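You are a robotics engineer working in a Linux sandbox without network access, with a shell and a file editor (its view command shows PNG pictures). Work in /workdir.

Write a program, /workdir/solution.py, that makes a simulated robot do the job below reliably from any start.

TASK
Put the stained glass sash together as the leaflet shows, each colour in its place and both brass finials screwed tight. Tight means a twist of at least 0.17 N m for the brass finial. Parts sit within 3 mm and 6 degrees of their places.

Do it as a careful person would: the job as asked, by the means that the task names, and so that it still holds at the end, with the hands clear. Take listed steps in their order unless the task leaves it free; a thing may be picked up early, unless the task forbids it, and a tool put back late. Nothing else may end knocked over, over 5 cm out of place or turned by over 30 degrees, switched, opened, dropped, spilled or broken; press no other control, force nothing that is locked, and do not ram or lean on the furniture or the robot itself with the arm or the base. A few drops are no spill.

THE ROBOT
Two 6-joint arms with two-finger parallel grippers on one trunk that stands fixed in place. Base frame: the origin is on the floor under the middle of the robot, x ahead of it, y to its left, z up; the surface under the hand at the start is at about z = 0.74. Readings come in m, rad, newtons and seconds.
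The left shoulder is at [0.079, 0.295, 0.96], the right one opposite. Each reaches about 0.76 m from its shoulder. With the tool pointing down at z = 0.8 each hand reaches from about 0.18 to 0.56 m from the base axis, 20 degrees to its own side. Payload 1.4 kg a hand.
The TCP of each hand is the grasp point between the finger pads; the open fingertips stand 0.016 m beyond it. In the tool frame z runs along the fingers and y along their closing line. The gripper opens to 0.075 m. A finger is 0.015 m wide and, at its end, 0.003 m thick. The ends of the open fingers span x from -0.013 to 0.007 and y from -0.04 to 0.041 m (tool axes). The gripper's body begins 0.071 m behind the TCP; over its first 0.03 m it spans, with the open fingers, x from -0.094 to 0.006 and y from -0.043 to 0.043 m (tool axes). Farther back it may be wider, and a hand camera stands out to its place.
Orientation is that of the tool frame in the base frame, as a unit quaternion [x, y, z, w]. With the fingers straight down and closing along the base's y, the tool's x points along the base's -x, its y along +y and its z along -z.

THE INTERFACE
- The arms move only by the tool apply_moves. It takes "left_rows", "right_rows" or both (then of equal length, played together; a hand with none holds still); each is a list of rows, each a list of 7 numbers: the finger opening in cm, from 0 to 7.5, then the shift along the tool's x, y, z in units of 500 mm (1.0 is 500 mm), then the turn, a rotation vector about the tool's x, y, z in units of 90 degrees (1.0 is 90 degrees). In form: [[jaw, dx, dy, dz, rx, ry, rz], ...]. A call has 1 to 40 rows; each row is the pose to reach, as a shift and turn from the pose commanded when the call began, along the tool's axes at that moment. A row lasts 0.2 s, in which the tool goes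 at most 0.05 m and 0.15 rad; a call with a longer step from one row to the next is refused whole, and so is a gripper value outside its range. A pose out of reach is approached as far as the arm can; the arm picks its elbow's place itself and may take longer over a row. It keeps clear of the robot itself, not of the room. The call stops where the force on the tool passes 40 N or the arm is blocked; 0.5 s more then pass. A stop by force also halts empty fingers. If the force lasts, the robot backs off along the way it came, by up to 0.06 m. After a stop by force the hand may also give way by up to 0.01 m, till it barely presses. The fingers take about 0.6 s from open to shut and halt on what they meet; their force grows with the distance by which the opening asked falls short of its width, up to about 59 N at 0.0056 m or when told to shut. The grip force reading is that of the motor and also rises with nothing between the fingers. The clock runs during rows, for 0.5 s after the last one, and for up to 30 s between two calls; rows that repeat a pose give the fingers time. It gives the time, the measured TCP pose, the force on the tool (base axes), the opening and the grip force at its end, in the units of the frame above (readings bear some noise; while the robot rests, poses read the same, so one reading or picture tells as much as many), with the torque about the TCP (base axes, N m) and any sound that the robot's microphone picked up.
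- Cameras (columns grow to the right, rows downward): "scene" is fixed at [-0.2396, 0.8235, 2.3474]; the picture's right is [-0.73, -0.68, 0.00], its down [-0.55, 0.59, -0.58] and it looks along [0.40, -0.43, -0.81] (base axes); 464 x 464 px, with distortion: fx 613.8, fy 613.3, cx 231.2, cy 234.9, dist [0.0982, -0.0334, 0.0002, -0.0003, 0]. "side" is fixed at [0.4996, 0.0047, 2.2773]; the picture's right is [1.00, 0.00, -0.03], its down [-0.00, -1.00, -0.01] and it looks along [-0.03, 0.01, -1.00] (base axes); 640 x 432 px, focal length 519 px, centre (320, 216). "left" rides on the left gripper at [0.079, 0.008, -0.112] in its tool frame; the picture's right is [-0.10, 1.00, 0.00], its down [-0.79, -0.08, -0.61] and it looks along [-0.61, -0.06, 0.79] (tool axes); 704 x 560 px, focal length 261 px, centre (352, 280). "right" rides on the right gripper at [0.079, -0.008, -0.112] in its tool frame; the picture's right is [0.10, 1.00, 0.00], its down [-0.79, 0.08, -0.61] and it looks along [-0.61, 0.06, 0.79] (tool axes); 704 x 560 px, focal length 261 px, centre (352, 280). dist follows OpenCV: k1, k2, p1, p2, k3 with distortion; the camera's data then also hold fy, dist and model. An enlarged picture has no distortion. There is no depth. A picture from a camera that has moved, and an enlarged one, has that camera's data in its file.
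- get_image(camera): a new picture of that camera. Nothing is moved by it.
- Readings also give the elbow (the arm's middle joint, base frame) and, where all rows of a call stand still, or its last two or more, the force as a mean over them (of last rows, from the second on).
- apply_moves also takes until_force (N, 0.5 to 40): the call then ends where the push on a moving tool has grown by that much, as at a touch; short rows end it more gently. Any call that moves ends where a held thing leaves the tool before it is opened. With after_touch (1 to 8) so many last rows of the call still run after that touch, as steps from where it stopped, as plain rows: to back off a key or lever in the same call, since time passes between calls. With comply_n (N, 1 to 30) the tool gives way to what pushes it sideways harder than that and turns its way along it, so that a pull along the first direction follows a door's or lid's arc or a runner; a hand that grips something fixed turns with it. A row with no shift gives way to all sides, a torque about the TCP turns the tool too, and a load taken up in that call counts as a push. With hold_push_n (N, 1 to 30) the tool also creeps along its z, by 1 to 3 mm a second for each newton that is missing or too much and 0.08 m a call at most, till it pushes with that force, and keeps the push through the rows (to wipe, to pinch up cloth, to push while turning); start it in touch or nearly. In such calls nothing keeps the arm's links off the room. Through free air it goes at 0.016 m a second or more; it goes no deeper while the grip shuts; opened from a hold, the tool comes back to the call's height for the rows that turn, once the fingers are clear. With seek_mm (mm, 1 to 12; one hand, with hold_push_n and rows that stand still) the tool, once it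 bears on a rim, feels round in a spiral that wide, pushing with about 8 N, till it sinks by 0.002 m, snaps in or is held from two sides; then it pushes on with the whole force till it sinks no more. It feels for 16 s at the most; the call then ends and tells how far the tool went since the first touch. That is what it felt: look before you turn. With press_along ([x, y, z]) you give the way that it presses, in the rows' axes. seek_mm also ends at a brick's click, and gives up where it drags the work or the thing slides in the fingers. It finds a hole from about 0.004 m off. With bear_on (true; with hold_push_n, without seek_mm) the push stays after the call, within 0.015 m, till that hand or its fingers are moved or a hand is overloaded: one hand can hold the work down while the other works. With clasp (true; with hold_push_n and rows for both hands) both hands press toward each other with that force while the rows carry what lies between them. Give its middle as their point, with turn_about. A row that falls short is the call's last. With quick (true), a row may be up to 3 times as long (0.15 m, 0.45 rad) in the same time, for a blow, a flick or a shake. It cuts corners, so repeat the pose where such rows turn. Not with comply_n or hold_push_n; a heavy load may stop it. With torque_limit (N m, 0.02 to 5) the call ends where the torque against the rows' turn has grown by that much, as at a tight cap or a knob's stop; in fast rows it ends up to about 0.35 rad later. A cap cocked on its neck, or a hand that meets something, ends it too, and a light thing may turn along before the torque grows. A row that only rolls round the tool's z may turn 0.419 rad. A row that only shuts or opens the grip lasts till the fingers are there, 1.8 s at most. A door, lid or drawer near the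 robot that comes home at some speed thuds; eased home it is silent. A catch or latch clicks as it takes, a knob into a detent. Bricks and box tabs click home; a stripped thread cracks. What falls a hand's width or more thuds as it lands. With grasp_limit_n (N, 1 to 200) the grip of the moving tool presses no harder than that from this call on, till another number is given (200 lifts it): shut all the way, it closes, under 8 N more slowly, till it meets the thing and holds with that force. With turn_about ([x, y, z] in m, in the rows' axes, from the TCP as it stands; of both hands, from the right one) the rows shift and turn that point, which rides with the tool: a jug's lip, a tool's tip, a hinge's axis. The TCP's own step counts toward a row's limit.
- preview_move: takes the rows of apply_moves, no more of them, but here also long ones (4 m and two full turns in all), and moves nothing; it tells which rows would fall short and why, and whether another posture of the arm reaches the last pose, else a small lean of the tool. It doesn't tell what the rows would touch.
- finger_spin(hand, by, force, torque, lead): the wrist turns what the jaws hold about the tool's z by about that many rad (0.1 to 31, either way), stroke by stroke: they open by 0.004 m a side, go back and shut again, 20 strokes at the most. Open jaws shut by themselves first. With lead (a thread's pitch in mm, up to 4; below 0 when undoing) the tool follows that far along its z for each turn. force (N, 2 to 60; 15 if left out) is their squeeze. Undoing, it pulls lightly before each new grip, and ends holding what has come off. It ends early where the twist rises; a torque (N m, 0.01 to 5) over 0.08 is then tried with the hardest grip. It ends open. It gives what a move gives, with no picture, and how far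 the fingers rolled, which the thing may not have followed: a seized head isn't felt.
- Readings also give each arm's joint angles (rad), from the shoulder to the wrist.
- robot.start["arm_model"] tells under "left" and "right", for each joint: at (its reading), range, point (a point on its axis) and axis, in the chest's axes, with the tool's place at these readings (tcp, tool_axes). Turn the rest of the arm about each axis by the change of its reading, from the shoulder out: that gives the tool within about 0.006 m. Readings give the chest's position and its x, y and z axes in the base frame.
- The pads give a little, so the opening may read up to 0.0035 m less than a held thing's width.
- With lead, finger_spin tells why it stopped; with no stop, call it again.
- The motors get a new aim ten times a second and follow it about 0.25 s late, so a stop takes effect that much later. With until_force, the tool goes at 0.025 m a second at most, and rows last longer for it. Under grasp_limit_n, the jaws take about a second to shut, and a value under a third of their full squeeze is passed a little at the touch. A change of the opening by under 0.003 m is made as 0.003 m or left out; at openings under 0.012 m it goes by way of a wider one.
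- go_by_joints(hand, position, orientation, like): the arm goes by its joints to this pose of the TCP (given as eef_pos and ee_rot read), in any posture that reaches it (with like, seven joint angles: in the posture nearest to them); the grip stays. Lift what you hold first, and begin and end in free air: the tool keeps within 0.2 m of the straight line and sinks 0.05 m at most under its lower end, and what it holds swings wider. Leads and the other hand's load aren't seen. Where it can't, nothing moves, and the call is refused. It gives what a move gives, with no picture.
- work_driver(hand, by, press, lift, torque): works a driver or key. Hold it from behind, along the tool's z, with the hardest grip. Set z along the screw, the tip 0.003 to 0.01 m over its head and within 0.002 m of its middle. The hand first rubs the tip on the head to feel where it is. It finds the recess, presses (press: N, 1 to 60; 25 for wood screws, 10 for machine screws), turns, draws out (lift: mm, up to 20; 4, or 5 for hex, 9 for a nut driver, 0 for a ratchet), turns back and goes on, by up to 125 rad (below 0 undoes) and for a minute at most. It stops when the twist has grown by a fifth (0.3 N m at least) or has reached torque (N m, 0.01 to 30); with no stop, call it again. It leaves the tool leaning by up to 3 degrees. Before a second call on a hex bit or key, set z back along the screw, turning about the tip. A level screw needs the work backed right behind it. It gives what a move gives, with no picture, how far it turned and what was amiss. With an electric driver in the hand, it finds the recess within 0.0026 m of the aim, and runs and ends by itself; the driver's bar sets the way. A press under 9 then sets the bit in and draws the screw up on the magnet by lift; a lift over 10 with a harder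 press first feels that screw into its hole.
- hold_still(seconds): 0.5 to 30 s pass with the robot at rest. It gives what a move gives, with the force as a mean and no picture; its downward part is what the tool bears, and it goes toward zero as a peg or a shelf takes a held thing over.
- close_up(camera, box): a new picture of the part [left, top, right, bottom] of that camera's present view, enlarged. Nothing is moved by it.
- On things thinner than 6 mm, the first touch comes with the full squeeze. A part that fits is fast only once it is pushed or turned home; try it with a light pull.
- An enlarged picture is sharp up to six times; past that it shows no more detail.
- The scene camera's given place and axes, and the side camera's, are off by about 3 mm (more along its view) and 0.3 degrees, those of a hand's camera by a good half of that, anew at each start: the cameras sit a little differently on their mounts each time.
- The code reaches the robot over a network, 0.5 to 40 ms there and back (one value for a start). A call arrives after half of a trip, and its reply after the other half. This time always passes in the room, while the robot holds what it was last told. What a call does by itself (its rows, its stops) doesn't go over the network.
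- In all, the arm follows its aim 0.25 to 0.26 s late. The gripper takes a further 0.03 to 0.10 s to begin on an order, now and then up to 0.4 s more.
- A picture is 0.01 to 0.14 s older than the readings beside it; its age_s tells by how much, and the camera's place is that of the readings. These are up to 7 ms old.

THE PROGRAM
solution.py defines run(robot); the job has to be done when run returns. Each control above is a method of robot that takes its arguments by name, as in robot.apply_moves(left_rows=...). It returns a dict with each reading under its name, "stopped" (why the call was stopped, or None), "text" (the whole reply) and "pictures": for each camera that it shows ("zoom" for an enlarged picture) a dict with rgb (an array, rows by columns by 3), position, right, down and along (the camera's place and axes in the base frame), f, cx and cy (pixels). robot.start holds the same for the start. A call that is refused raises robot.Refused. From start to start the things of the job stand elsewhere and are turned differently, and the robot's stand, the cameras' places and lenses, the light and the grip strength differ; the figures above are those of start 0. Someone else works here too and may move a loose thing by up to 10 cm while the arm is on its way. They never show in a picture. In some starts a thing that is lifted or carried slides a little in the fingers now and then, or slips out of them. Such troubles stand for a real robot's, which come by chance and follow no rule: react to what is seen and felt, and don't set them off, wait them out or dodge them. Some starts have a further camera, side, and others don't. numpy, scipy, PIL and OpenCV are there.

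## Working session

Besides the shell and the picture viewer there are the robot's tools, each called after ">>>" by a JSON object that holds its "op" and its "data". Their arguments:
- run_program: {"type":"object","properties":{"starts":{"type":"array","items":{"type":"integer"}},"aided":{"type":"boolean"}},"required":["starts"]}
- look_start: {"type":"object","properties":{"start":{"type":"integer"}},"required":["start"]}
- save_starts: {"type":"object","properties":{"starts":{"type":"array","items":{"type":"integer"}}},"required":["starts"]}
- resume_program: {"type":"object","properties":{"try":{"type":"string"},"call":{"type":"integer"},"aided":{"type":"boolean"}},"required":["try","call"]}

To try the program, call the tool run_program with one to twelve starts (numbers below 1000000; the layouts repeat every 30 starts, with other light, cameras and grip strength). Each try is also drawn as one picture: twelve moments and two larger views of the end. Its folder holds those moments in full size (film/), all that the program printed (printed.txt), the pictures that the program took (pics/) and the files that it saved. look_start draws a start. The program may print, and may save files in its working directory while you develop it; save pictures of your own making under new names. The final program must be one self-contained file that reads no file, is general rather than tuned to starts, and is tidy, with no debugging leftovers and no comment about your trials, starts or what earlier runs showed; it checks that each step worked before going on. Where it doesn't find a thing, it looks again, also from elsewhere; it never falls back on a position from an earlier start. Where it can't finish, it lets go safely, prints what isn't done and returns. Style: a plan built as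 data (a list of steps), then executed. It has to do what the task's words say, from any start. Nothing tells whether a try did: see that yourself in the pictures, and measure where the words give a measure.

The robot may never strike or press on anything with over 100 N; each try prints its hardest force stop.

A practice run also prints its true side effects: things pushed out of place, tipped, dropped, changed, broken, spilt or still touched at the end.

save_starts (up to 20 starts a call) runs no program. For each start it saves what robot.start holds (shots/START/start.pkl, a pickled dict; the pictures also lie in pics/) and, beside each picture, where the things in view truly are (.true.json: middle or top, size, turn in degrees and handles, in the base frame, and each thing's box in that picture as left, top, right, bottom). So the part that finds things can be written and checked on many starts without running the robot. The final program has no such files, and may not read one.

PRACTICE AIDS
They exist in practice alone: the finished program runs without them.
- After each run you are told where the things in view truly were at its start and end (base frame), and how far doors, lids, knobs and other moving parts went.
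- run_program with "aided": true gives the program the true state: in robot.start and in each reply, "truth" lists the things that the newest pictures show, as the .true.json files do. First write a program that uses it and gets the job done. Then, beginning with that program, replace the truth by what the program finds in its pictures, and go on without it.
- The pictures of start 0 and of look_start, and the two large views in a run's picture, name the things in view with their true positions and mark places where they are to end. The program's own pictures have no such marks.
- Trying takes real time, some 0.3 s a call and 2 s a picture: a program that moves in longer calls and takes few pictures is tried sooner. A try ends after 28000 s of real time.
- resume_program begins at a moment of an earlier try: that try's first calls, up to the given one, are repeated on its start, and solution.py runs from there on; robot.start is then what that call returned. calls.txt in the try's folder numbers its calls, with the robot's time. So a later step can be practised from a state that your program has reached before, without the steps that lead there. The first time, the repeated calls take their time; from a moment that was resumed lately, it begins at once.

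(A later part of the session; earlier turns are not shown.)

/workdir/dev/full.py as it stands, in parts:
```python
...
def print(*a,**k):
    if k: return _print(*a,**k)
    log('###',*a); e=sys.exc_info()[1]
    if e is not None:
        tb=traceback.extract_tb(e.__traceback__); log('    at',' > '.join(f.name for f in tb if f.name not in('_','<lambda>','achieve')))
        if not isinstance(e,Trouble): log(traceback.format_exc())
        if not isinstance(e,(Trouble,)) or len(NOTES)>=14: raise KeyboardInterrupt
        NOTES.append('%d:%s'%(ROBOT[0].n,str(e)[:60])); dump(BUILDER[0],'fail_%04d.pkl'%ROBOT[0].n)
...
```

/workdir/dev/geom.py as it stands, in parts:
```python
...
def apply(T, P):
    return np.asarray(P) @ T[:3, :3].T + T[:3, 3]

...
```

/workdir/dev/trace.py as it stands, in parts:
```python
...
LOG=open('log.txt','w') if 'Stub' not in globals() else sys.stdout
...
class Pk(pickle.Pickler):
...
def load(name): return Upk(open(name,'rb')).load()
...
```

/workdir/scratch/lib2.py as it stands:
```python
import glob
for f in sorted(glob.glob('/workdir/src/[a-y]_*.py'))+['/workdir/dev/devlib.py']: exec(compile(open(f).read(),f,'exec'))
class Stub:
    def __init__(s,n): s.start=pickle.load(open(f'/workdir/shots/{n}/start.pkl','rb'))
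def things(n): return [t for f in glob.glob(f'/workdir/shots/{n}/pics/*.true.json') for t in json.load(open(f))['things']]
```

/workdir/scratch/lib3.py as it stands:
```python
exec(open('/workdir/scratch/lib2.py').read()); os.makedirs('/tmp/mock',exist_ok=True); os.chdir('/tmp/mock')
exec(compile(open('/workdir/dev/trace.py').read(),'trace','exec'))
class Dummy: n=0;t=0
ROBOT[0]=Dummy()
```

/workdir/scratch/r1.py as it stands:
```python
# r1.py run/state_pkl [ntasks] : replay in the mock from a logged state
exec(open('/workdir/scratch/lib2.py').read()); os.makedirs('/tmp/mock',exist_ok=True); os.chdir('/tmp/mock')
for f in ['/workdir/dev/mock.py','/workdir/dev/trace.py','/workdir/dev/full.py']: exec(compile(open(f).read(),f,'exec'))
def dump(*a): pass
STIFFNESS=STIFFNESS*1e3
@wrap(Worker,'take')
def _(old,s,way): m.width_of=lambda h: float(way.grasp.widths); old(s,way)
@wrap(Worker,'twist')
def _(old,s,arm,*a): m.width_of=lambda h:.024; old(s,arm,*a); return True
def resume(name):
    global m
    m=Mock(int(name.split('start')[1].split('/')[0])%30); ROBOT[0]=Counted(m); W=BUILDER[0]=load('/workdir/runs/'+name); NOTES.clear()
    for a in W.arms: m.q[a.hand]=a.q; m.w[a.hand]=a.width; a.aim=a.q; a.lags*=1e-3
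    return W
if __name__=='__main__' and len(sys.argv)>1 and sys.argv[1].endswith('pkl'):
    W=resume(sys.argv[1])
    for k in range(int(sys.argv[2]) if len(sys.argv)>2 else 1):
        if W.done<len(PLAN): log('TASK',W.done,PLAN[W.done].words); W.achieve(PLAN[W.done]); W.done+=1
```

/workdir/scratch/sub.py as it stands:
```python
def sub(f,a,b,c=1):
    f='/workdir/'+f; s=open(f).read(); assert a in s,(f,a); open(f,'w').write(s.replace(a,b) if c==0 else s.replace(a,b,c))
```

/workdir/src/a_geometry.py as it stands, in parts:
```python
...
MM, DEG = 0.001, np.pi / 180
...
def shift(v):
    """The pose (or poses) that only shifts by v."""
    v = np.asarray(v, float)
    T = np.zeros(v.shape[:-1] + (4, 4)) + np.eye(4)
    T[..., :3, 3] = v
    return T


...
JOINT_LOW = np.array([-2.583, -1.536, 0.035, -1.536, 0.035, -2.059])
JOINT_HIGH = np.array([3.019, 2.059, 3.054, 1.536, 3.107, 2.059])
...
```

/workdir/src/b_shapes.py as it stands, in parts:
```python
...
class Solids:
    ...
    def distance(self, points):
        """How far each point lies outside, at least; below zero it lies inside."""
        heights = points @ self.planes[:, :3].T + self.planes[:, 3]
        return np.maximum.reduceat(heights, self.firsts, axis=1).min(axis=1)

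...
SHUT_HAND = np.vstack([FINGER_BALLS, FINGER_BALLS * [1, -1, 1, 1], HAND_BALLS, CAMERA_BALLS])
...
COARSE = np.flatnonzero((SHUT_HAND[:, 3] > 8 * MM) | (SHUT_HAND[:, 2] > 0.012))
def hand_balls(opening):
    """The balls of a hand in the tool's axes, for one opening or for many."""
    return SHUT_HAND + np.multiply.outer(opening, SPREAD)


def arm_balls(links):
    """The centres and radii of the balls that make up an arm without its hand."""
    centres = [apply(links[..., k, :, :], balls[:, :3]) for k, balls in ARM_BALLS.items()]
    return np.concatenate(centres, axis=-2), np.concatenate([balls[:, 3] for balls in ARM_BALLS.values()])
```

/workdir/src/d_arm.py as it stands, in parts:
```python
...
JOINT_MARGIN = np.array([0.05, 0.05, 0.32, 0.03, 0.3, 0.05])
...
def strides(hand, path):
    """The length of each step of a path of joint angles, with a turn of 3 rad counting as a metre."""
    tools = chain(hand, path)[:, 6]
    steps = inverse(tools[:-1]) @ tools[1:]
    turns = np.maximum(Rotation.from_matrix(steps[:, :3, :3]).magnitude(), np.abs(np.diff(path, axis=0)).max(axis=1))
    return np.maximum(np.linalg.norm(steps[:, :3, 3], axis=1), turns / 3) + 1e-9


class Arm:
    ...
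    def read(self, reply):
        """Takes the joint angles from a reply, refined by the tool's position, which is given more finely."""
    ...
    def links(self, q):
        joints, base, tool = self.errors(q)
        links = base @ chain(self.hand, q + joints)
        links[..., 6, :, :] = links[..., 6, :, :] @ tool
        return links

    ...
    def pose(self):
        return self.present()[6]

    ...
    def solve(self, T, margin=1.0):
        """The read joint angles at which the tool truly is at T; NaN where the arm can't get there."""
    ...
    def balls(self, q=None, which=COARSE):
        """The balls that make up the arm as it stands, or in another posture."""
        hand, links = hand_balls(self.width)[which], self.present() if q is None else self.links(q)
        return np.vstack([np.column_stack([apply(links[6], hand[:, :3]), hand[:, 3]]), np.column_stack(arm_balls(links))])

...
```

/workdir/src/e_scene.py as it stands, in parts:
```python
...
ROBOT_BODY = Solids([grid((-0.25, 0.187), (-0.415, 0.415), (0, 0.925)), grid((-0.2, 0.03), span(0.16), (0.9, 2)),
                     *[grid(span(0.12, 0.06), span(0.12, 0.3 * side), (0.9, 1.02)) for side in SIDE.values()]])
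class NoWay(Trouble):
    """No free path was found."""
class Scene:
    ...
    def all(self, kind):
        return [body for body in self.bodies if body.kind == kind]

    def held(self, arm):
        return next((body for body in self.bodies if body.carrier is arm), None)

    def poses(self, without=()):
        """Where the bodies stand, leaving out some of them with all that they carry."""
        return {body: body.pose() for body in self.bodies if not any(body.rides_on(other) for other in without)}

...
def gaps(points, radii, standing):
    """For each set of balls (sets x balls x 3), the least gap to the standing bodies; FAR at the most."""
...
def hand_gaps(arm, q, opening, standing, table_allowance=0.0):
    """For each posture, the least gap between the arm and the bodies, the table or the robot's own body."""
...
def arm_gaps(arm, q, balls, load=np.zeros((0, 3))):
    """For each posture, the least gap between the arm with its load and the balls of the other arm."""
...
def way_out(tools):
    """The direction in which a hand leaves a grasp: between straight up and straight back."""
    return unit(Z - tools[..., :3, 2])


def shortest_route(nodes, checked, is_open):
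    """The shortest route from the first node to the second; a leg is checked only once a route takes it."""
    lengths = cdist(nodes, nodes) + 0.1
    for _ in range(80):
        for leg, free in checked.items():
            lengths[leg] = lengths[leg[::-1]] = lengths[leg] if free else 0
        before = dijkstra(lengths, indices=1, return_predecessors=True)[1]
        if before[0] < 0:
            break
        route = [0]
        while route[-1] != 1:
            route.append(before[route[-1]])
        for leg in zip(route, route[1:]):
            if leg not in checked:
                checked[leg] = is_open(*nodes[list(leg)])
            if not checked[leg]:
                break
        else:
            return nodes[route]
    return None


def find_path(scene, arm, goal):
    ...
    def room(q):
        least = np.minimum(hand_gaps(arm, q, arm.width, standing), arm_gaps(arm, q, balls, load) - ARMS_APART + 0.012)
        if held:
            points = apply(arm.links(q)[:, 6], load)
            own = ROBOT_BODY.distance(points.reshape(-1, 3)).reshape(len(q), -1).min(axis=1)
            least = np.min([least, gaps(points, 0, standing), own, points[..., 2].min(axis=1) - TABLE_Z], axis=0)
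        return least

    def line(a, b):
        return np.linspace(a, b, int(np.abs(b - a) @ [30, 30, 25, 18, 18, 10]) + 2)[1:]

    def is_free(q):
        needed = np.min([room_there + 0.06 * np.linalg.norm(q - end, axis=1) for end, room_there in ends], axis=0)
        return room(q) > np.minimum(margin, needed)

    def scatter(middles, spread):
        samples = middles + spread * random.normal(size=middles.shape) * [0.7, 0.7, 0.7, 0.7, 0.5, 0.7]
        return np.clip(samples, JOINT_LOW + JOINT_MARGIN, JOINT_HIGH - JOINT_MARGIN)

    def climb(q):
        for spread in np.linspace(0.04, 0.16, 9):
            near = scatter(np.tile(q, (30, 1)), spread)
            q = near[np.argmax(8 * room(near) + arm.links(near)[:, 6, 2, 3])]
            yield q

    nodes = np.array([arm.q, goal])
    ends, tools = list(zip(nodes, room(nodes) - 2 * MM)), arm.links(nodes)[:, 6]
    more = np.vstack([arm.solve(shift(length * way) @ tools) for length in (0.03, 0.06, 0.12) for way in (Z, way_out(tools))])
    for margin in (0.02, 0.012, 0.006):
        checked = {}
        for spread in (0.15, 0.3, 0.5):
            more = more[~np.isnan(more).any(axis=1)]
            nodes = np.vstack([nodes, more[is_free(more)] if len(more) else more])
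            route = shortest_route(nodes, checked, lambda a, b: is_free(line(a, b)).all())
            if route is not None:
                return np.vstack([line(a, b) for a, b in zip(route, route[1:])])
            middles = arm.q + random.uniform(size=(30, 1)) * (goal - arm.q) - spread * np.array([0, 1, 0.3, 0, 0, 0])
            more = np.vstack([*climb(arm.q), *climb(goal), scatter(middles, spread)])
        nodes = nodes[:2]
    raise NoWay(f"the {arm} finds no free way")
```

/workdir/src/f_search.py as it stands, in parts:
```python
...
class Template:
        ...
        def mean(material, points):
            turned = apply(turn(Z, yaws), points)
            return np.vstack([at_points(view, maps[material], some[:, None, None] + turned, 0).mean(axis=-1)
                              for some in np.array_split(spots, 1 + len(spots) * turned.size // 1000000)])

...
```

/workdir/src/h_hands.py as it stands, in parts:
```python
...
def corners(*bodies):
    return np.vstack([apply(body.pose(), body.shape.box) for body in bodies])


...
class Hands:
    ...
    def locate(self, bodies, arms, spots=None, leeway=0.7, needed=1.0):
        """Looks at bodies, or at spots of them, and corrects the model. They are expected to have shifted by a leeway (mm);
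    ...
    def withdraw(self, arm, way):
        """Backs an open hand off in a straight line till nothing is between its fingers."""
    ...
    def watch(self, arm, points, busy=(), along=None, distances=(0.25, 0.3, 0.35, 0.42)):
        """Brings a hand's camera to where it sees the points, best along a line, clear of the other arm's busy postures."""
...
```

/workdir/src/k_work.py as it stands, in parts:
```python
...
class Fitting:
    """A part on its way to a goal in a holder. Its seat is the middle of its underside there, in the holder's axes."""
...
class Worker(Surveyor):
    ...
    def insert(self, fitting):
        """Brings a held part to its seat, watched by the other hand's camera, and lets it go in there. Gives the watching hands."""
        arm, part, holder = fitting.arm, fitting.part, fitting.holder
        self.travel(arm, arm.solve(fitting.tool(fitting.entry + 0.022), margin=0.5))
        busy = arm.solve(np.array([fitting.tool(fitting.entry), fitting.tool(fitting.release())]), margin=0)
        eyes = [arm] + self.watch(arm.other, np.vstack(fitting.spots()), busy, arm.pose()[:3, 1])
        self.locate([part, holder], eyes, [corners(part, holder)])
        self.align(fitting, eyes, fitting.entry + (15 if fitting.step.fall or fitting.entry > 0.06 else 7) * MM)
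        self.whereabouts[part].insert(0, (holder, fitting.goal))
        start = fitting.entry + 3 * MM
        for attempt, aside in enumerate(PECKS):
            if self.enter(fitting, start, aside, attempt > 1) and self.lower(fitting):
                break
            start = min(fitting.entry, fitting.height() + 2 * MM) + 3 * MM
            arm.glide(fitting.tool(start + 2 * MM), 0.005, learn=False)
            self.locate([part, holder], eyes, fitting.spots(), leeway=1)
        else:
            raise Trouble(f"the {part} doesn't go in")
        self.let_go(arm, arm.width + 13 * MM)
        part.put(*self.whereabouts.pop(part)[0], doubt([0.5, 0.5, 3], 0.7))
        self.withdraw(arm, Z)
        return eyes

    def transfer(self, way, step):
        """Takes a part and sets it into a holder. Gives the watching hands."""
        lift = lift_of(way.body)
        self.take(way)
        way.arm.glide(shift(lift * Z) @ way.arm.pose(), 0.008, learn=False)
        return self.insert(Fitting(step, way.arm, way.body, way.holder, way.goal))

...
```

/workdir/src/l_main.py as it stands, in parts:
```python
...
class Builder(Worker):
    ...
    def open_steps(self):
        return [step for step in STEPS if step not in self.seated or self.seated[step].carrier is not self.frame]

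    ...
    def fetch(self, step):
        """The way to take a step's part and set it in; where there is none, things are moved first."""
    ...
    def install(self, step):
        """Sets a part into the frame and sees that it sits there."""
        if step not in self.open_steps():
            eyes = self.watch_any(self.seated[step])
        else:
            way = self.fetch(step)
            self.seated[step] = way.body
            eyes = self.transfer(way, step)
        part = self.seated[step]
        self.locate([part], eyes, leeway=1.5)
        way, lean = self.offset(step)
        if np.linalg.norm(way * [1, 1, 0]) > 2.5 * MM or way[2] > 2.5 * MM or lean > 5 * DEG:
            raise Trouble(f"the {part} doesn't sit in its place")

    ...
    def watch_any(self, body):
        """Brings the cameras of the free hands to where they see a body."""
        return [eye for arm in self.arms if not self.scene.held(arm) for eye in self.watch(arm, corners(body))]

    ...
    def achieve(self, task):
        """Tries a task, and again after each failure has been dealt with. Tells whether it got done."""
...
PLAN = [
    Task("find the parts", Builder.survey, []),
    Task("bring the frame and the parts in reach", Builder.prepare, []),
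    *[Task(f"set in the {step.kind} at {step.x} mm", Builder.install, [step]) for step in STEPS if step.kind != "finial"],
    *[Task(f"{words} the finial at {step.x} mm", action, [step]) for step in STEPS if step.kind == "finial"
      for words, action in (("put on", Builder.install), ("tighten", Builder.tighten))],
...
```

```bash
cd /workdir; cp -r src bak_src_0345; cat scratch/sub.py; cat scratch/n1.py; cat dev/trace.py | head -80; cat dev/devlib.py
```

```text
def sub(f,a,b,c=1):
    f='/workdir/'+f; s=open(f).read(); assert a in s,(f,a); open(f,'w').write(s.replace(a,b) if c==0 else s.replace(a,b,c))
import sys; args=sys.argv[1:]; sys.argv=sys.argv[:1]
exec(open('/workdir/scratch/r1.py').read())
_fp=find_path; CASES=[]
def find_path(scene,arm,goal):
    t=time.process_time()
    try: r=_fp(scene,arm,goal); log('   path',arm,'%.1fs'%(time.process_time()-t),len(r)); return r
    except NoWay:
        held=scene.held(arm); st=scene.poses([held] if held else []); q=np.array([arm.q,goal])
        log('   NOWAY',arm,q,'gaps',hand_gaps(arm,q,arm.width,st)*1000,'arm',arm_gaps(arm,q,arm.other.balls())*1000,'tcp',arm.links(q)[:,6,:3,3],'%.1fs'%(time.process_time()-t))
        Pk(open('/workdir/scratch/noway_%s.pkl'%NAME.replace('/','_')[4:-4],'wb')).dump((scene,arm,goal)); raise SystemExit
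for NAME in args:
    W=resume(NAME); print('=====',NAME,file=sys.stdout)
    try: W.achieve(PLAN[W.done])
    except SystemExit: pass
import io,traceback,functools
LOG=open('log.txt','w') if 'Stub' not in globals() else sys.stdout
SAVE_OVERLAYS=False
class Counted:
    def __init__(s,robot,n=0): s.__dict__.update(robot=robot,n=n,start=robot.start,Refused=robot.Refused,t=0,last=None)
    def __getattr__(s,name):
        f=getattr(s.robot,name)
        def call(**k):
            s.n+=1; w=time.time(); r=f(**k); s.t=r.get('t',s.t); s.last=r; a=STATS.setdefault(name,[0,0,0]); a[0]+=1; a[1]+=round(time.time()-w,2); a[2]+=len(k.get('left_rows') or k.get('right_rows') or [])
            txt=r.get('text','')
            extra=[l for l in txt.split('\n') if not l.startswith(('t:','left_','right_','chest ')) and l.strip() and 'joints allow' not in l] if name not in ('get_image','close_up') else []
            if extra: log('   !',name,' | '.join(extra)[:400])
            return r
        return call
STATS={}; ROBOT=[None]; T0=time.time()
def log(*a): print('[%d %.0fs w%.0f]'%(ROBOT[0].n,ROBOT[0].t,time.time()-T0),*a,file=LOG,flush=True)
class Pk(pickle.Pickler):
    def persistent_id(s,o):
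        if o is ROBOT[0]: return 'robot'
        if isinstance(o,np.ndarray) and o.dtype==np.uint8 and o.ndim==3: return ('png',cv2.imencode('.jpg',o,[cv2.IMWRITE_JPEG_QUALITY,97])[1].tobytes())
        if isinstance(o,Shape): return 'shape:'+next(k for k,v in SHAPES.items() if v is o)
        if isinstance(o,type) and globals().get(o.__name__) is o: return 'class:'+o.__name__
class Upk(pickle.Unpickler):
    def persistent_load(s,p): return cv2.imdecode(np.frombuffer(p[1],np.uint8),1) if p[0]=='png' else ROBOT[0] if p=='robot' else SHAPES[p[6:]] if p[:6]=='shape:' else globals()[p[6:]]
def dump(obj,name):
    try: Pk(open(name,'wb')).dump(obj)
    except Exception as e: log('dump failed',repr(e))
def load(name): return Upk(open(name,'rb')).load()
def wrap(cls,name):
    def deco(f):
        old=getattr(cls,name); setattr(cls,name,lambda s,*a,**k: f(old,s,*a,**k)); return f
    return deco
FITS=[]; _fit=fit
def fit(scene,views,bodies,**k):
    r=_fit(scene,views,bodies,**k); FITS.append((views,r)); return r
def in_seat(fitting): return tw(inverse(fitting.seat())@fitting.part.pose()@inverse(fitting.twist))
@wrap(Hands,'locate')
def _(old,s,bodies,arms,*a,**k):
    FITS.clear(); before=[b.pose() for b in bodies]; rel=[b.relative() for b in bodies]; ok=False
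    saved=s.scene.save()
    try: r=old(s,bodies,arms,*a,**k); ok=True; return r
    finally:
        log('  look' if ok else '  LOST',''.join(a.hand[0] for a in arms),'; '.join('%s %s d%s'%(b,'/'.join('%.2f'%r.get(b,-1) for _,r in FITS),tw(inverse(T)@b.relative()).round(1)) for b,T in zip(bodies,rel)))
        if FITS and (SAVE_OVERLAYS or not ok):
            for i,v in enumerate(FITS[0][0]): overlay(s.scene,v,'o%04d_%d.jpg'%(ROBOT[0].n,i))
        if FITS and (SAVE_OVERLAYS or not ok): dump((s.scene,saved,bodies,FITS[0][0]),'loc_%04d.pkl'%ROBOT[0].n)
@wrap(Worker,'take')
def _(old,s,way):
    log('take',way.body,way.arm,'grasp',tw(way.grasp.poses).round(0),'rough' if way.grasp.rough else '','at',way.body.centre().round(3)*100); old(s,way); log('  width %.1f force %.0f'%(way.arm.width*1000,way.arm.reply[way.arm.hand+'_gripper_force']))
@wrap(Worker,'settle')
def _(old,s,arm,target,point=FINGERTIP,*a,**k):
    n=ROBOT[0].n; m=arm.miss(target,point); old(s,arm,target,point,*a,**k); log('  settle',ROBOT[0].n-n,m*1000,'->',arm.miss(target,point)*1000,tw(target@inverse(arm.pose()))[3:])
def traced(name):
    @wrap(Worker,name)
    def _(old,s,fitting,*a,**k):
        saved={n:getattr(Arm,n) for n in ('steer','press','glide')}; tr=[]
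        for n,f in saved.items(): setattr(Arm,n,lambda a_,*b,f=f,n=n,**c: (f(a_,*b,**c),tr.append(('' if n=='steer' else n[0].upper())+'(%.1f %.1f %.1f)'%tuple(in_seat(fitting)[:3])))[0])
        r=None
        try: r=old(s,fitting,*a,**k); return r
        finally:
            for n,f in saved.items(): setattr(Arm,n,f)
            log('  '+name,r,' '.join(tr),in_seat(fitting)[3:].round(1))
traced('enter'); traced('lower')
def wrench(arm): return 'F',np.round(arm.reply[arm.hand+'_wrist_force'],1),'T',np.round(arm.reply[arm.hand+'_wrist_torque'],2)
@wrap(Worker,'twist')
def _(old,s,arm,tools,grip,*a):
    r=old(s,arm,tools,grip,*a); log('  twist',grip,r,'h %.1f'%((tools[0][2,3]-s.frame.pose()[2,3])/MM-183-20),'off',tw(inverse(tools[0])@arm.pose())[[0,1,2,5]].round(1)); return r
@wrap(Surveyor,'prove')
def _(old,s,t,v,T):
    r=old(s,t,v,T); b=t.group[0]
    if r or SAVE_OVERLAYS: log('  prove',b,r,(T[:2,3]*100).round(0),'/'.join('%.0f'%(100*FITS[-1][1].get(x,0)) for x in t.group))
    FITS.clear(); return r
@wrap(Surveyor,'overview')
def _(old,s,arm):
    r=old(s,arm); log(' overview',arm,'%.2f'%np.median(list(FITS[-1][1].values()) or [0]),[str(g[0]) for g in s.missing]); overlay(s.scene,r[0],'v%04d.jpg'%ROBOT[0].n); FITS.clear(); return r
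def xy(T): return '(%.0f,%.0f,%.0f)'%(T[0,3]*100,T[1,3]*100,np.degrees(np.arctan2(T[1,1],T[0,1]))-90)
def moves_text(moves): return ' '.join(f"{m.body.kind[:3]}{m.arm.hand[0].upper()}{'~'*int(m.grasp.rough)}{'!'*int(m.body.kind=='frame' and m.grasp.widths<.025)}" for m in moves)
@wrap(Planner,'rehearse')
def _(old,s,site,*a):
    t=time.process_time(); r=old(s,site,*a); log('site',xy(site),'bad',r[1],'%.0fs'%(time.process_time()-t),moves_text(r[0])); return r
import pickle,time,json,glob,os,sys
np.set_printoptions(precision=2, suppress=True, linewidth=200)
def from_truth(scene,things):
    th={(t['name'],tuple(t['centre'])):t for t in things}
    racks=[]
    for t in th.values():
        T=shift([*t['centre'][:2],TABLE_Z])@turn(Z,t['yaw']*DEG)
        k={'sash frame':'frame','cross bar':'cross bar','head rail':'head rail','yellow pane':'rack','brass finial':'finial'}.get(t['name'])
        if k=='finial': T=T@shift([-.016,0,.012])@turn(Y,np.pi/2)
        if k: scene.add(k,None,T,table_doubt(T,1,1 if k!='finial' else 5))
    U=[t for t in th.values() if t['name']=='upright bar']
    T=shift([*np.mean([t['centre'][:2] for t in U],0),TABLE_Z])@turn(Z,U[0]['yaw']*DEG); blk=scene.add('block',None,T,table_doubt(T,1,1))
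    for s in (-1,1): scene.add('upright',blk,shift([0,s*.035,.006]),doubt([.5,.5,.2],[.5,.5,1]))
    for t in th.values():
        if t['name'].endswith(' pane'):
            r=min(scene.all('rack'),key=lambda r:np.linalg.norm(r.centre()-t['centre'])); y=apply(inverse(r.pose()),[t['centre']])[0,1]
            scene.add(t['name'],r,shift([0,round(y/.06)*.06,.006]),doubt([1,.4,.2],[1.5,.1,.5]))
def overlay(scene,view,name=None,bodies=None):
    im=np.clip(255*(view.rgb/255)**0.8,0,255).astype(np.uint8).copy()
    for b in bodies or scene.bodies:
        o=Outline(view,b,scene,True)
        if len(o.rows)<3: continue
        o.probe(FINEST); o.evidence(np.zeros(6))
        for p,w,sg in zip(o.pixels,o.weights,o.signed): cv2.circle(im,(int(p[0]*16),int(p[1]*16)),12,((0,255,0) if sg else (0,255,255)) if w>.25 else (255,0,255),-1,cv2.LINE_AA,4)
    if name: cv2.imwrite(name,im[...,::-1],[cv2.IMWRITE_JPEG_QUALITY,88] if name.endswith('jpg') else [])
    return im
def tw(T): t=as_twist(T); return np.r_[t[:3]/MM,t[3:]/DEG]
def plan_view(worlds,name,marks=()):
    ims=[]
    for title,world in worlds:
        im=np.full((420,620,3),255,np.uint8); P=lambda p:np.int32(np.c_[310-p[:,1]*500,420-(p[:,0]-.05)*500])
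        for h in SIDE: cv2.circle(im,tuple(map(int,P(arm_base(h)[None])[0])),int(.53*500),(200,200,200),1)
        for b,T in world.items():
            c=tuple(map(int,COLOURS[b.shape.material][::-1])) if isinstance(b,Body) else (200,200,200)
            for h in b.shape.hulls: cv2.polylines(im,[cv2.convexHull(P(apply(T,h.points)))],True,(255,0,255) if b in marks else c,1)
        cv2.putText(im,title,(5,15),0,.5,(0,0,0)); ims.append(im)
    while len(ims)%3: ims.append(ims[0]*0)
    cv2.imwrite(name,np.vstack([np.hstack(ims[i:i+3]) for i in range(0,len(ims),3)]))
```

```bash
cd /workdir; cat scratch/m1.py; cat scratch/r1.py; ls scratch/*.py | tr '\n' ' '; ls dev
```

```text
exec(open('/workdir/scratch/lib2.py').read()); os.makedirs('/tmp/mock',exist_ok=True); os.chdir('/tmp/mock')
for f in ['/workdir/dev/mock.py','/workdir/dev/trace.py','/workdir/dev/full.py']: exec(compile(open(f).read(),f,'exec'))
def dump(*a): pass
@wrap(Worker,'take')
def _(old,s,way): m.width_of=lambda h: float(way.grasp.widths); old(s,way)
@wrap(Worker,'twist')
def _(old,s,arm,*a): m.width_of=lambda h:.024; old(s,arm,*a); return True
def survey(s):
    from_truth(s.scene,things(START)); s.missing=[]; s.frame=s.planner.frame=s.scene.all('frame')[0]
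    for a in s.arms: s.travel(a,REST)
PLAN[0]=PLAN[0]._replace(action=survey)
for START in map(int,sys.argv[1:]):
    m=Mock(START); NOTES.clear(); t=time.time(); run(m); _print('RESULT',START,m.calls,m.rows,m.pics,'%.0fs'%(time.time()-t))
# r1.py run/state_pkl [ntasks] : replay in the mock from a logged state
exec(open('/workdir/scratch/lib2.py').read()); os.makedirs('/tmp/mock',exist_ok=True); os.chdir('/tmp/mock')
for f in ['/workdir/dev/mock.py','/workdir/dev/trace.py','/workdir/dev/full.py']: exec(compile(open(f).read(),f,'exec'))
def dump(*a): pass
STIFFNESS=STIFFNESS*1e3
@wrap(Worker,'take')
def _(old,s,way): m.width_of=lambda h: float(way.grasp.widths); old(s,way)
@wrap(Worker,'twist')
def _(old,s,arm,*a): m.width_of=lambda h:.024; old(s,arm,*a); return True
def resume(name):
    global m
    m=Mock(int(name.split('start')[1].split('/')[0])%30); ROBOT[0]=Counted(m); W=BUILDER[0]=load('/workdir/runs/'+name); NOTES.clear()
    for a in W.arms: m.q[a.hand]=a.q; m.w[a.hand]=a.width; a.aim=a.q; a.lags*=1e-3
    return W
if __name__=='__main__' and len(sys.argv)>1 and sys.argv[1].endswith('pkl'):
    W=resume(sys.argv[1])
    for k in range(int(sys.argv[2]) if len(sys.argv)>2 else 1):
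        if W.done<len(PLAN): log('TASK',W.done,PLAN[W.done].words); W.achieve(PLAN[W.done]); W.done+=1
scratch/a3.py scratch/a4.py scratch/a5.py scratch/c1.py scratch/c2.py scratch/c3.py scratch/c4.py scratch/c5.py scratch/c6.py scratch/c7.py scratch/c8.py scratch/c9.py scratch/crop.py scratch/crops.py scratch/d1.py scratch/d2.py scratch/f1.py scratch/f2.py scratch/f3.py scratch/fin.py scratch/g1.py scratch/g2.py scratch/h1.py scratch/leaf.py scratch/lib.py scratch/lib2.py scratch/lib3.py scratch/lib4.py scratch/lib5.py scratch/m1.py scratch/m2.py scratch/mo.py scratch/mont.py scratch/n1.py scratch/n2.py scratch/p1.py scratch/p2.py scratch/p3.py scratch/p4.py scratch/p5.py scratch/p6.py scratch/p7.py scratch/p8.py scratch/pv.py scratch/q1.py scratch/q2.py scratch/q3.py scratch/q4.py scratch/q5.py scratch/r1.py scratch/s1.py scratch/s2.py scratch/s3.py scratch/sub.py scratch/sum.py scratch/sum2.py scratch/t1.py scratch/t2.py scratch/t3.py scratch/t4.py build.sh
devlib.py
ex1.py
ex10.py
ex11.py
ex12.py
ex2.py
ex3.py
ex4.py
ex5.py
ex6.py
ex7.py
ex8.py
ex9.py
ex_base.py
full.py
geom.py
kin.py
mock.py
models_dev.py
trace.py
vision_dev.py
```

```bash
cd /workdir; cat > /tmp/e1.py <<'EOF'
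exec(open('/workdir/scratch/sub.py').read())
# --- find_path
sub('src/e_scene.py','room_there + 0.06 * np.linalg.norm(q - end, axis=1)','room_there + 2.5 * margin * np.linalg.norm(q - end, axis=1)')
sub('src/e_scene.py','for length in (0.03, 0.06, 0.12) for way','for length in (0.03, 0.06, 0.12, 0.2) for way')
sub('src/e_scene.py','''            middles = arm.q + random.uniform(size=(30, 1)) * (goal - arm.q) - spread * np.array([0, 1, 0.3, 0, 0, 0])
            more = np.vstack([*climb(arm.q), *climb(goal), scatter(middles, spread)])
''','''            middles = arm.q + random.uniform(-0.2, 1.2, (30, 1)).clip(0, 1) * (goal - arm.q)
            raised = arm.solve(shift(random.uniform([-0.1, -0.1, 0.03], [0.1, 0.1, 0.3], (30, 3))) @ arm.links(middles)[:, 6])
            more = np.vstack([*climb(arm.q), *climb(goal), raised, scatter(middles - spread * np.array([0, 1, 0.3, 0, 0, 0]), spread)])
''')
# --- after insertion
sub('src/k_work.py','''watched by the other hand's camera, and lets it go in there. Gives the watching hands."""''','''watched by the other hand's camera, and lets it go in there."""''')
sub('src/k_work.py','''        self.withdraw(arm, Z)
        return eyes
''','''        self.withdraw(arm, Z)
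        self.locate([part], [arm] + self.watch(arm.other, corners(part), along=arm.pose()[:3, 1]), leeway=1.5)
''')
sub('src/k_work.py','''sets it into a holder. Gives the watching hands."""''','''sets it into a holder."""''')
sub('src/k_work.py','''        return self.insert(Fitting(step, way.arm, way.body, way.holder, way.goal))''','''        self.insert(Fitting(step, way.arm, way.body, way.holder, way.goal))''')
sub('src/l_main.py','''        if step not in self.open_steps():
            eyes = self.watch_any(self.seated[step])
        else:
            way = self.fetch(step)
            self.seated[step] = way.body
            eyes = self.transfer(way, step)
        part = self.seated[step]
        self.locate([part], eyes, leeway=1.5)
        way, lean''','''        if step in self.open_steps():
            way = self.fetch(step)
            self.seated[step] = way.body
            self.transfer(way, step)
        part = self.seated[step]
        way, lean''')
EOF
python /tmp/e1.py; cat scratch/lib2.py; OMP_NUM_THREADS=1 python scratch/n1.py 025_start141/state_0146.pkl 025_start141/state_0685.pkl 025_start135/state_0040.pkl 025_start143/state_0226.pkl 2>&1 | grep -E "=====|path|NOWAY|###" | cut -c1-160 | awk '{printf "%s | ", $0} END {print ""}' | sed 's/\[[0-9]* [0-9]*s w[0-9]*\] *//g'
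```

```text
import glob
for f in sorted(glob.glob('/workdir/src/[a-y]_*.py'))+['/workdir/dev/devlib.py']: exec(compile(open(f).read(),f,'exec'))
class Stub:
    def __init__(s,n): s.start=pickle.load(open(f'/workdir/shots/{n}/start.pkl','rb'))
def things(n): return [t for f in glob.glob(f'/workdir/shots/{n}/pics/*.true.json') for t in json.load(open(f))['things']]
===== 025_start141/state_0146.pkl | path right hand 0.0s 120 | path left hand 3.5s 91 | path left hand 3.6s 103 | path right hand 0.0s 155 | ===== 025_start141/state_0685.pkl | path right hand 0.0s 70 | path left hand 0.5s 97 | NOWAY left hand [[ 0.17  0.57  2.11  0.84  1.66 -0.2 ] | ===== 025_start135/state_0040.pkl | path right hand 0.0s 89 | path right hand 0.8s 83 | path left hand 0.0s 87 | path left hand 12.3s 117 | path right hand 3.7s 97 | path left hand 2.7s 57 | path left hand 0.0s 75 | path right hand 0.1s 73 | ===== 025_start143/state_0226.pkl | path right hand 2.1s 119 | path left hand 2.9s 113 | path left hand 2.1s 103 | path right hand 0.0s 87 | path right hand 0.1s 80 | 
```

```bash
cd /workdir; OMP_NUM_THREADS=1 python scratch/n1.py 025_start141/state_0685.pkl 2>&1 | cut -c1-220 | tail -12; cat scratch/n2.py; cat scratch/pv.py
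```

```text
[0 0s w1] site (38,0,-269) bad 0 1s finL~
[0 0s w1] CARRY finial to (28,3,-267)
[1 0s w1]    path right hand 0.0s 70
[2 0s w1] take finial left hand grasp [ -10.    1.    4.  -98.   18. -140.] rough at [24.3 28.7 75.2]
[2 0s w1]    path left hand 0.5s 97
[4 0s w1]   look l finial 0.60 d[0. 0. 0. 0. 0. 0.]
[6 0s w1]   look l finial 0.60 d[0. 0. 0. 0. 0. 0.]
[7 0s w1]   settle 0 [-0.15  0.03  0.04] -> [-0.15  0.03  0.04] [ 0.01  0.03 -0.  ]
[8 0s w1]   width 24.0 force 0
[9 0s w16]    NOWAY left hand [[ 0.17  0.57  2.11  0.84  1.66 -0.2 ]
 [ 1.02  0.86  1.5   1.07  1.82 -0.7 ]] gaps [ 6.82 20.62] arm [489.02 214.77] tcp [[0.25 0.28 0.77]
 [0.28 0.04 0.78]] 14.8s
exec(open('/workdir/scratch/lib3.py').read())
for f in sys.argv[1:]:
    scene,arm,goal=load('/workdir/scratch/'+f); held=scene.held(arm); st=scene.poses([held] if held else [])
    ld=apply(held.relative(), load_points(scene, held)) if held else np.zeros((0,3))
    for name,q0 in (('start',arm.q),('goal',goal)):
        T=arm.links(q0)[6]
        for way in (Z,way_out(T)):
            q=arm.solve(shift(np.arange(0,.3,.02)[:,None]*way)@T); ok=~np.isnan(q).any(axis=1); q=q[ok]
            if not len(q): print(name,'unreachable',q0); continue
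            links=arm.links(q); c,r=arm_balls(links); P=np.concatenate([apply(links[:,6],hand_balls(arm.width)[:,:3]),c],axis=1); R=np.r_[SHUT_HAND[:,3],r]
            own=(ROBOT_BODY.distance(P[:,COARSE].reshape(-1,3)).reshape(len(q),-1)-R[COARSE]).min(axis=1)
            print(name,way,ok.astype(int),'dist',np.linalg.norm(q-q0,axis=1)); print('   own',(own*1000).round(0),'table',((P[...,2]-R).min(axis=1)-TABLE_Z).round(3)*1000)
            for b,Tb in st.items():
                g=gaps(P,R,{b:Tb}); gl=gaps(apply(links[:,6],ld),0,{b:Tb}) if held else g*0+1
                if min(g.min(),gl.min())<.02: print('   ',b,(g*1000).round(0),'load',(gl*1000).round(0))
            if held: print('   load own',(ROBOT_BODY.distance(apply(links[:,6],ld).reshape(-1,3)).reshape(len(q),-1).min(axis=1)*1000).round(0),'load table',((apply(links[:,6],ld)[...,2].min(axis=1)-TABLE_Z)*1000).round(0))
exec(open('/workdir/scratch/lib3.py').read())
plan_view([(f,load('/workdir/runs/'+f).scene.poses()) for f in sys.argv[1:]],'/workdir/scratch/a.png')
```

```bash
cd /workdir; OMP_NUM_THREADS=1 python scratch/n2.py noway_start141_state_0685.pkl 2>&1 | cut -c1-200; OMP_NUM_THREADS=1 python scratch/pv.py 025_start141/state_0685.pkl 025_start123/state_0040.pkl 025_start130/state_0040.pkl 2>&1 | tail -1; ls runs/025_start123/*.pkl runs/025_start130/*.pkl runs/025_start135/*.pkl | tr '\n' ' ' | sed 's#runs/025_start##g'
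```

```text
start [0. 0. 1.] [1 1 1 1 1 1 1 1 1 0 0 0 0 0 0] dist [0.   0.09 0.18 0.28 0.37 0.46 0.55 0.64 0.73]
   own [ 7.  7. 11. 31. 50. 50. 50. 50. 50.] table [ 18.  38.  58.  78.  98. 118. 138. 158. 178.]
   load own [40. 40. 40. 40. 40. 40. 40. 40. 40.] load table [ 12.  32.  52.  72.  92. 112. 132. 152. 172.]
start [ 0.16 -0.07  0.98] [1 1 1 1 1 1 1 1 1 0 0 0 0 0 0] dist [0.   0.09 0.19 0.28 0.38 0.47 0.57 0.67 0.77]
   own [ 7. 10. 13. 30. 50. 66. 69. 73. 76.] table [ 18.  37.  57.  77.  96. 116. 136. 155. 175.]
   load own [40. 44. 47. 50. 53. 56. 59. 63. 66.] load table [ 12.  32.  51.  71.  91. 110. 130. 150. 169.]
goal [0. 0. 1.] [1 1 1 1 1 1 1 0 0 0 0 0 0 0 0] dist [0.   0.07 0.14 0.22 0.29 0.37 0.46]
   own [21. 21. 21. 21. 21. 21. 21.] table [ 26.  46.  66.  86. 106. 126. 146.]
   load own [79. 79. 79. 79. 79. 79. 79.] load table [ 20.  40.  60.  80. 100. 120. 140.]
goal [-0.04 -0.17  0.98] [1 1 1 1 1 1 1 0 0 0 0 0 0 0 0] dist [0.   0.08 0.16 0.25 0.34 0.43 0.54]
   own [21. 20. 19. 18. 18. 17. 16.] table [ 26.  45.  65.  85. 104. 124. 144.]
   load own [79. 79. 78. 77. 76. 76. 75.] load table [ 20.  40.  59.  79.  99. 118. 138.]
FileNotFoundError: [Errno 2] No such file or directory: '/workdir/runs/025_start123/state_0040.pkl'
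123/fail_0070.pkl 123/fail_0369.pkl 123/loc_0070.pkl 123/loc_0074.pkl 123/state_0000.pkl 123/state_0039.pkl 123/state_0114.pkl 123/state_0145.pkl 123/state_0174.pkl 123/state_0216.pkl 123/state_0250.pkl 123/state_0302.pkl 123/state_0338.pkl 123/state_0369.pkl 123/state_0371.pkl 130/fail_0102.pkl 130/state_0000.pkl 130/state_0039.pkl 130/state_0102.pkl 130/state_0104.pkl 135/fail_0069.pkl 135/fail_0142.pkl 135/fail_0250.pkl 135/fail_0294.pkl 135/fail_0362.pkl 135/fail_0440.pkl 135/loc_0250.pkl 135/loc_0294.pkl 135/loc_0362.pkl 135/loc_0367.pkl 135/state_0000.pkl 135/state_0040.pkl 135/state_0141.pkl 135/state_0185.pkl 135/state_0212.pkl 135/state_0260.pkl 135/state_0304.pkl 135/state_0357.pkl 135/state_0408.pkl 135/state_0440.pkl 
```

```bash
cd /workdir; cat > scratch/n3.py <<'EOF'
exec(open('/workdir/scratch/lib3.py').read())
scene,arm,goal=load('/workdir/scratch/'+sys.argv[1]); held=scene.held(arm); st=scene.poses([held] if held else [])
for b,T in st.items():
    if not b.carrier: print(b,T[:2,3],end=' | ')
print()
def parts(q):
    links=arm.links(q); c,r=arm_balls(links); P=np.concatenate([apply(links[:,6],hand_balls(arm.width)[:,:3]),c],axis=1); R=np.r_[SHUT_HAND[:,3],r]
    own=(ROBOT_BODY.distance(P[:,COARSE].reshape(-1,3)).reshape(len(q),-1)-R[COARSE]).min(axis=1)
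    return (own*1000).round(0),(gaps(P,R,st)*1000).round(0),(arm_gaps(arm,q,arm.other.balls())*1000).round(0)
for h in (.03,.06,.12):
    a,b=arm.solve(shift(h*Z)@arm.links(np.array([arm.q,goal]))[:,6])
    print(h,a,b)
    for n,(u,v) in dict(up=(arm.q,a),across=(a,b),down=(b,goal)).items():
        print('  ',n,*parts(np.linspace(u,v,9))[:2])
EOF
OMP_NUM_THREADS=1 python scratch/n3.py noway_start141_state_0685.pkl
```

```text
rack [ 0.42 -0.26] | rack [0.43 0.24] | frame [0.38 0.  ] | block [0.38 0.39] | leaflet [ 0.7  -0.38] | 
0.03 [ 0.17  0.49  2.09  0.94  1.66 -0.2 ] [ 1.02  0.8   1.48  1.15  1.82 -0.7 ]
   up [7. 7. 7. 7. 7. 7. 7. 7. 7.] [25. 26. 29. 30. 30. 30. 30. 30. 30.]
   across [ 7. 26. 44. 60. 72. 74. 66. 51. 21.] [ 30.  -9. -22. -28. -33. -34. -29.  -8.  23.]
   down [21. 21. 21. 21. 21. 21. 21. 21. 21.] [23. 23. 23. 23. 23. 23. 23. 23. 23.]
0.06 [ 0.17  0.41  2.05  1.05  1.66 -0.2 ] [ 1.02  0.75  1.44  1.24  1.82 -0.7 ]
   up [ 7.  7.  8.  8.  8.  8. 16. 23. 31.] [25. 29. 30. 30. 30. 30. 30. 30. 30.]
   across [31. 32. 44. 60. 72. 74. 66. 51. 21.] [ 30.  -8. -13. -21. -17. -13.  -7.   2.  23.]
   down [21. 21. 21. 21. 21. 21. 21. 21. 21.] [23. 23. 23. 23. 23. 23. 23. 23. 23.]
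0.12 [ 0.17  0.3   1.94  1.28  1.66 -0.2 ] [ 1.02  0.68  1.31  1.44  1.82 -0.7 ]
   up [ 7.  9. 11. 15. 30. 45. 55. 53. 50.] [25. 30. 30. 30. 30. 30. 30. 30. 30.]
   across [50. 66. 75. 78. 77. 74. 66. 51. 21.] [30.  6.  1. -9. -7. -6.  2. 24. 30.]
   down [21. 22. 23. 23. 23. 23. 22. 22. 21.] [30. 23. 22. 22. 22. 22. 22. 22. 23.]
```

```bash
cd /workdir; cat dev/mock.py; cat scratch/lib3.py; cat > scratch/n4.py <<'EOF'
# collect hard path cases from logged states into scratch/paths/
import sys; args=sys.argv[1:]; sys.argv=sys.argv[:1]
exec(open('/workdir/scratch/r1.py').read()); os.makedirs('/workdir/scratch/paths',exist_ok=True)
_fp=find_path; LOG=open('/dev/null','w')
def find_path(scene,arm,goal):
    t=time.process_time(); ok=False
    try: r=_fp(scene,arm,goal); ok=True; return r
    finally:
        if time.process_time()-t>0.7: Pk(open('/workdir/scratch/paths/%s_%d.pkl'%(NAME.replace('/','_')[9:-4],ROBOT[0].n),'wb')).dump((scene,arm,goal))
        if not ok: raise SystemExit
for NAME in args:
    W=resume(NAME)
    try:
        for k in range(3): W.achieve(PLAN[W.done]); W.done+=1
    except (SystemExit,KeyboardInterrupt): pass
EOF
(OMP_NUM_THREADS=1 timeout 500 python scratch/n4.py 025_start141/state_0146.pkl 025_start141/state_0685.pkl 025_start135/state_0040.pkl 025_start143/state_0226.pkl &
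OMP_NUM_THREADS=1 timeout 500 python scratch/n4.py $(cd runs; for s in 146 126 133; do ls 025_start$s/state_*.pkl | sed -n '2p;14p'; done) ; wait) 2>&1 | tail -3; ls scratch/paths | wc -l
```

```text
class Mock:
    class Refused(Exception): pass
    def __init__(s,n):
        s.start=pickle.load(open(f'/workdir/shots/{n}/start.pkl','rb')); s.start['truth']=things(n)
        s.q={h:np.delete(s.start[h+'_joint angles'],2) for h in SIDE}; s.w={h:.075 for h in SIDE}; s.calls=0; s.rows=0; s.pics=0; s.width_of=lambda h:0.02
    def reply(s,**k):
        s.calls+=1; r=dict(stopped=None,text='',t=0,**k)
        for h in SIDE:
            r[h+'_joint angles']=np.insert(s.q[h],2,0).tolist(); r[h+'_eef_pos']=chain(h,s.q[h])[6,:3,3].tolist(); r[h+'_grip_width']=s.w[h]
            r[h+'_gripper_force']=0; r[h+'_mean force']=r[h+'_wrist_force']=r[h+'_wrist_torque']=[0,0,0]
        return r
    def apply_moves(s,left_rows=None,right_rows=None,**k):
        for h,rows in (('left',left_rows),('right',right_rows)):
            if rows is None: continue
            assert 1<=len(rows)<=40; T0=chain(h,s.q[h])[6]; P=T0; s.rows+=len(rows)
            for r in rows:
                assert 0<=r[0]<=7.5
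                T=T0@as_pose(np.array(r[1:])*np.repeat([.5,np.pi/2],3)); d=as_twist(inverse(P)@T); P=T
                d=d/(3 if k.get("quick") else 1); assert np.linalg.norm(d[:3])<=.05 and (np.linalg.norm(d[3:])<=.15 or np.linalg.norm(d[3:5])<1e-3 and abs(d[5])<.419),d
            s.q[h]=joints_for(h,T); assert not np.isnan(s.q[h]).any(); s.w[h]=r[0]/100 if r[0]>0 else s.width_of(h)
        return s.reply()
    def go_by_joints(s,hand,position,orientation,like): s.q[hand]=joints_for(hand,pose(position,Rotation.from_quat(orientation))); return s.reply()
    def hold_still(s,seconds): return s.reply()
    def finger_spin(s,**k): r=s.reply(); r['stopped']='tight'; return r
    def get_image(s,camera): s.pics+=1; return s.reply(pictures={camera:s.start['pictures'][camera]})
    def close_up(s,camera,box): s.pics+=1; return s.reply(pictures={'zoom':s.start['pictures'][camera]})
def fit(scene,views,bodies,**k): return {b:.6 for b in bodies}
def overlay(*a,**k): pass
FRICTION*=1e-3
exec(open('/workdir/scratch/lib2.py').read()); os.makedirs('/tmp/mock',exist_ok=True); os.chdir('/tmp/mock')
exec(compile(open('/workdir/dev/trace.py').read(),'trace','exec'))
class Dummy: n=0;t=0
ROBOT[0]=Dummy()
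58
```

```bash
cd /workdir; cp src/e_scene.py scratch/e_scene_prm.py; cat > /tmp/e2.py <<'EOF'
s=open('/workdir/src/e_scene.py').read()
a=s.index('def shortest_route'); b=s.index('def find_path')
s=s[:a]+'''def joint_line(a, b):
    return np.linspace(a, b, int(np.abs(b - a) @ [30, 30, 25, 18, 18, 10]) + 2)[1:]


def connect(ends, samples, is_free):
    """Grows a tree of free routes from either end toward each sample, till both reach one; gives that route, or None."""
    def grow(tree, target):
        route = min(tree, key=lambda route: np.linalg.norm(route[-1] - target))
        line = joint_line(route[-1], target)
        free = np.r_[is_free(line), False].argmin()
        if free == len(line) or free > 3:
            tree.append(route + [line[-1 if free == len(line) else free - 2]])
            return tree[-1]
        return route

    trees = [[[end]] for end in ends]
    for sample, (first, second) in itertools.product(samples, (trees, trees[::-1])):
        route = grow(first, sample)
        rest = grow(second, route[-1])
        if np.allclose(rest[-1], route[-1]):
            return (route + rest[-2::-1])[::1 if first is trees[0] else -1]
    return None


def straightened(route, is_free):
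    """A route with its corners cut, in small steps."""
    path = np.vstack([route[0], *[joint_line(a, b) for a, b in zip(route, route[1:])]])
    for share in (1, 0.8, 0.6, 0.45, 0.3, 0.2, 0.12) if len(route) > 2 else ():
        for at in np.linspace(0, 1 - share, int(2.2 / share) - 1):
            a, b = (round(part * (len(path) - 1)) for part in (at, at + share))
            line = joint_line(path[a], path[b])
            if len(line) < b - a - 1 and is_free(line).all():
                path = np.vstack([path[:a + 1], line, path[b + 1:]])
    return path[1:]


'''+s[b:]
a=s.index('    def line(a, b):')
s=s[:a]+'''    def is_free(q):
        needed = np.min([room_there + 2.5 * margin * np.linalg.norm(q - end, axis=1) for end, room_there in zip(ends, end_rooms)], axis=0)
        return room(q) > np.minimum(margin, needed)

    def samples(count):
        yield goal
        tools = arm.links(ends)[:, 6]
        postures = np.vstack([arm.solve(shift(length * way) @ tools) for length in (0.03, 0.06, 0.12) for way in (Z, way_out(tools))])
        for spread in np.linspace(0.15, 0.5, count):
            postures = postures[~np.isnan(postures).any(axis=1)]
            yield from postures[is_free(postures)] if len(postures) else ()
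            middles = arm.q + random.uniform(-0.3, 1.3, (8, 1)).clip(0, 1) * (goal - arm.q)
            raised = arm.solve(shift(random.uniform([-0.1, -0.1, 0.03], [0.1, 0.1, 0.25], (8, 3))) @ arm.links(middles)[:, 6])
            scattered = middles + spread * (random.normal(size=(8, 6)) * [0.7, 0.7, 0.7, 0.7, 0.5, 0.7] - [0, 1, 0.3, 0, 0, 0])
            postures = np.vstack([raised[:4], np.clip(scattered, JOINT_LOW + JOINT_MARGIN, JOINT_HIGH - JOINT_MARGIN)])

    ends = np.array([arm.q, goal])
    end_rooms = room(ends) - 2 * MM
    for margin, count in ((0.02, 6), (0.012, 8), (0.006, 20)):
        route = connect(ends, samples(count), is_free)
        if route:
            return straightened(route, is_free)
    raise NoWay(f"the {arm} finds no free way")
'''
open('/workdir/src/e_scene.py','w').write(s)
EOF
python /tmp/e2.py; cat > scratch/n5.py <<'EOF'
exec(open('/workdir/scratch/lib3.py').read())
if len(sys.argv)>1:
    s=open(sys.argv[1]).read(); exec(s[s.index('def shortest_route'):])
R=[]
for f in sorted(glob.glob('/workdir/scratch/paths/*.pkl')):
    scene,arm,goal=load(f); t=time.process_time()
    try: p=find_path(scene,arm,goal); fr=None; L=strides(arm.hand,np.vstack([arm.q,p])).sum()
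    except NoWay: L=np.nan
    t=time.process_time()-t; held=scene.held(arm); st=scene.poses([held] if held else [])
    mid=np.nan if np.isnan(L) else np.sort(hand_gaps(arm,p,arm.width,st))[len(p)//5]*1000
    R.append((t,L,mid))
R=np.array(R); print('fail',np.isnan(R[:,1]).sum(),'time mean/max',R[:,0].mean().round(1),R[:,0].max().round(1),'len mean/max',np.nanmean(R[:,1]).round(2),np.nanmax(R[:,1]).round(2),'gap20%',np.nanpercentile(R[:,2],[0,10,50]))
EOF
export OMP_NUM_THREADS=1; (python scratch/n5.py /workdir/scratch/e_scene_prm.py | sed 's/^/PRM /') & python scratch/n5.py; wait
```

```text
fail 0 time mean/max 1.6 3.7 len mean/max 0.82 1.34 gap20% [11.52 20.49 30.  ]
PRM fail 1 time mean/max 3.4 15.1 len mean/max 0.88 1.54 gap20% [13.31 22.61 30.  ]
```

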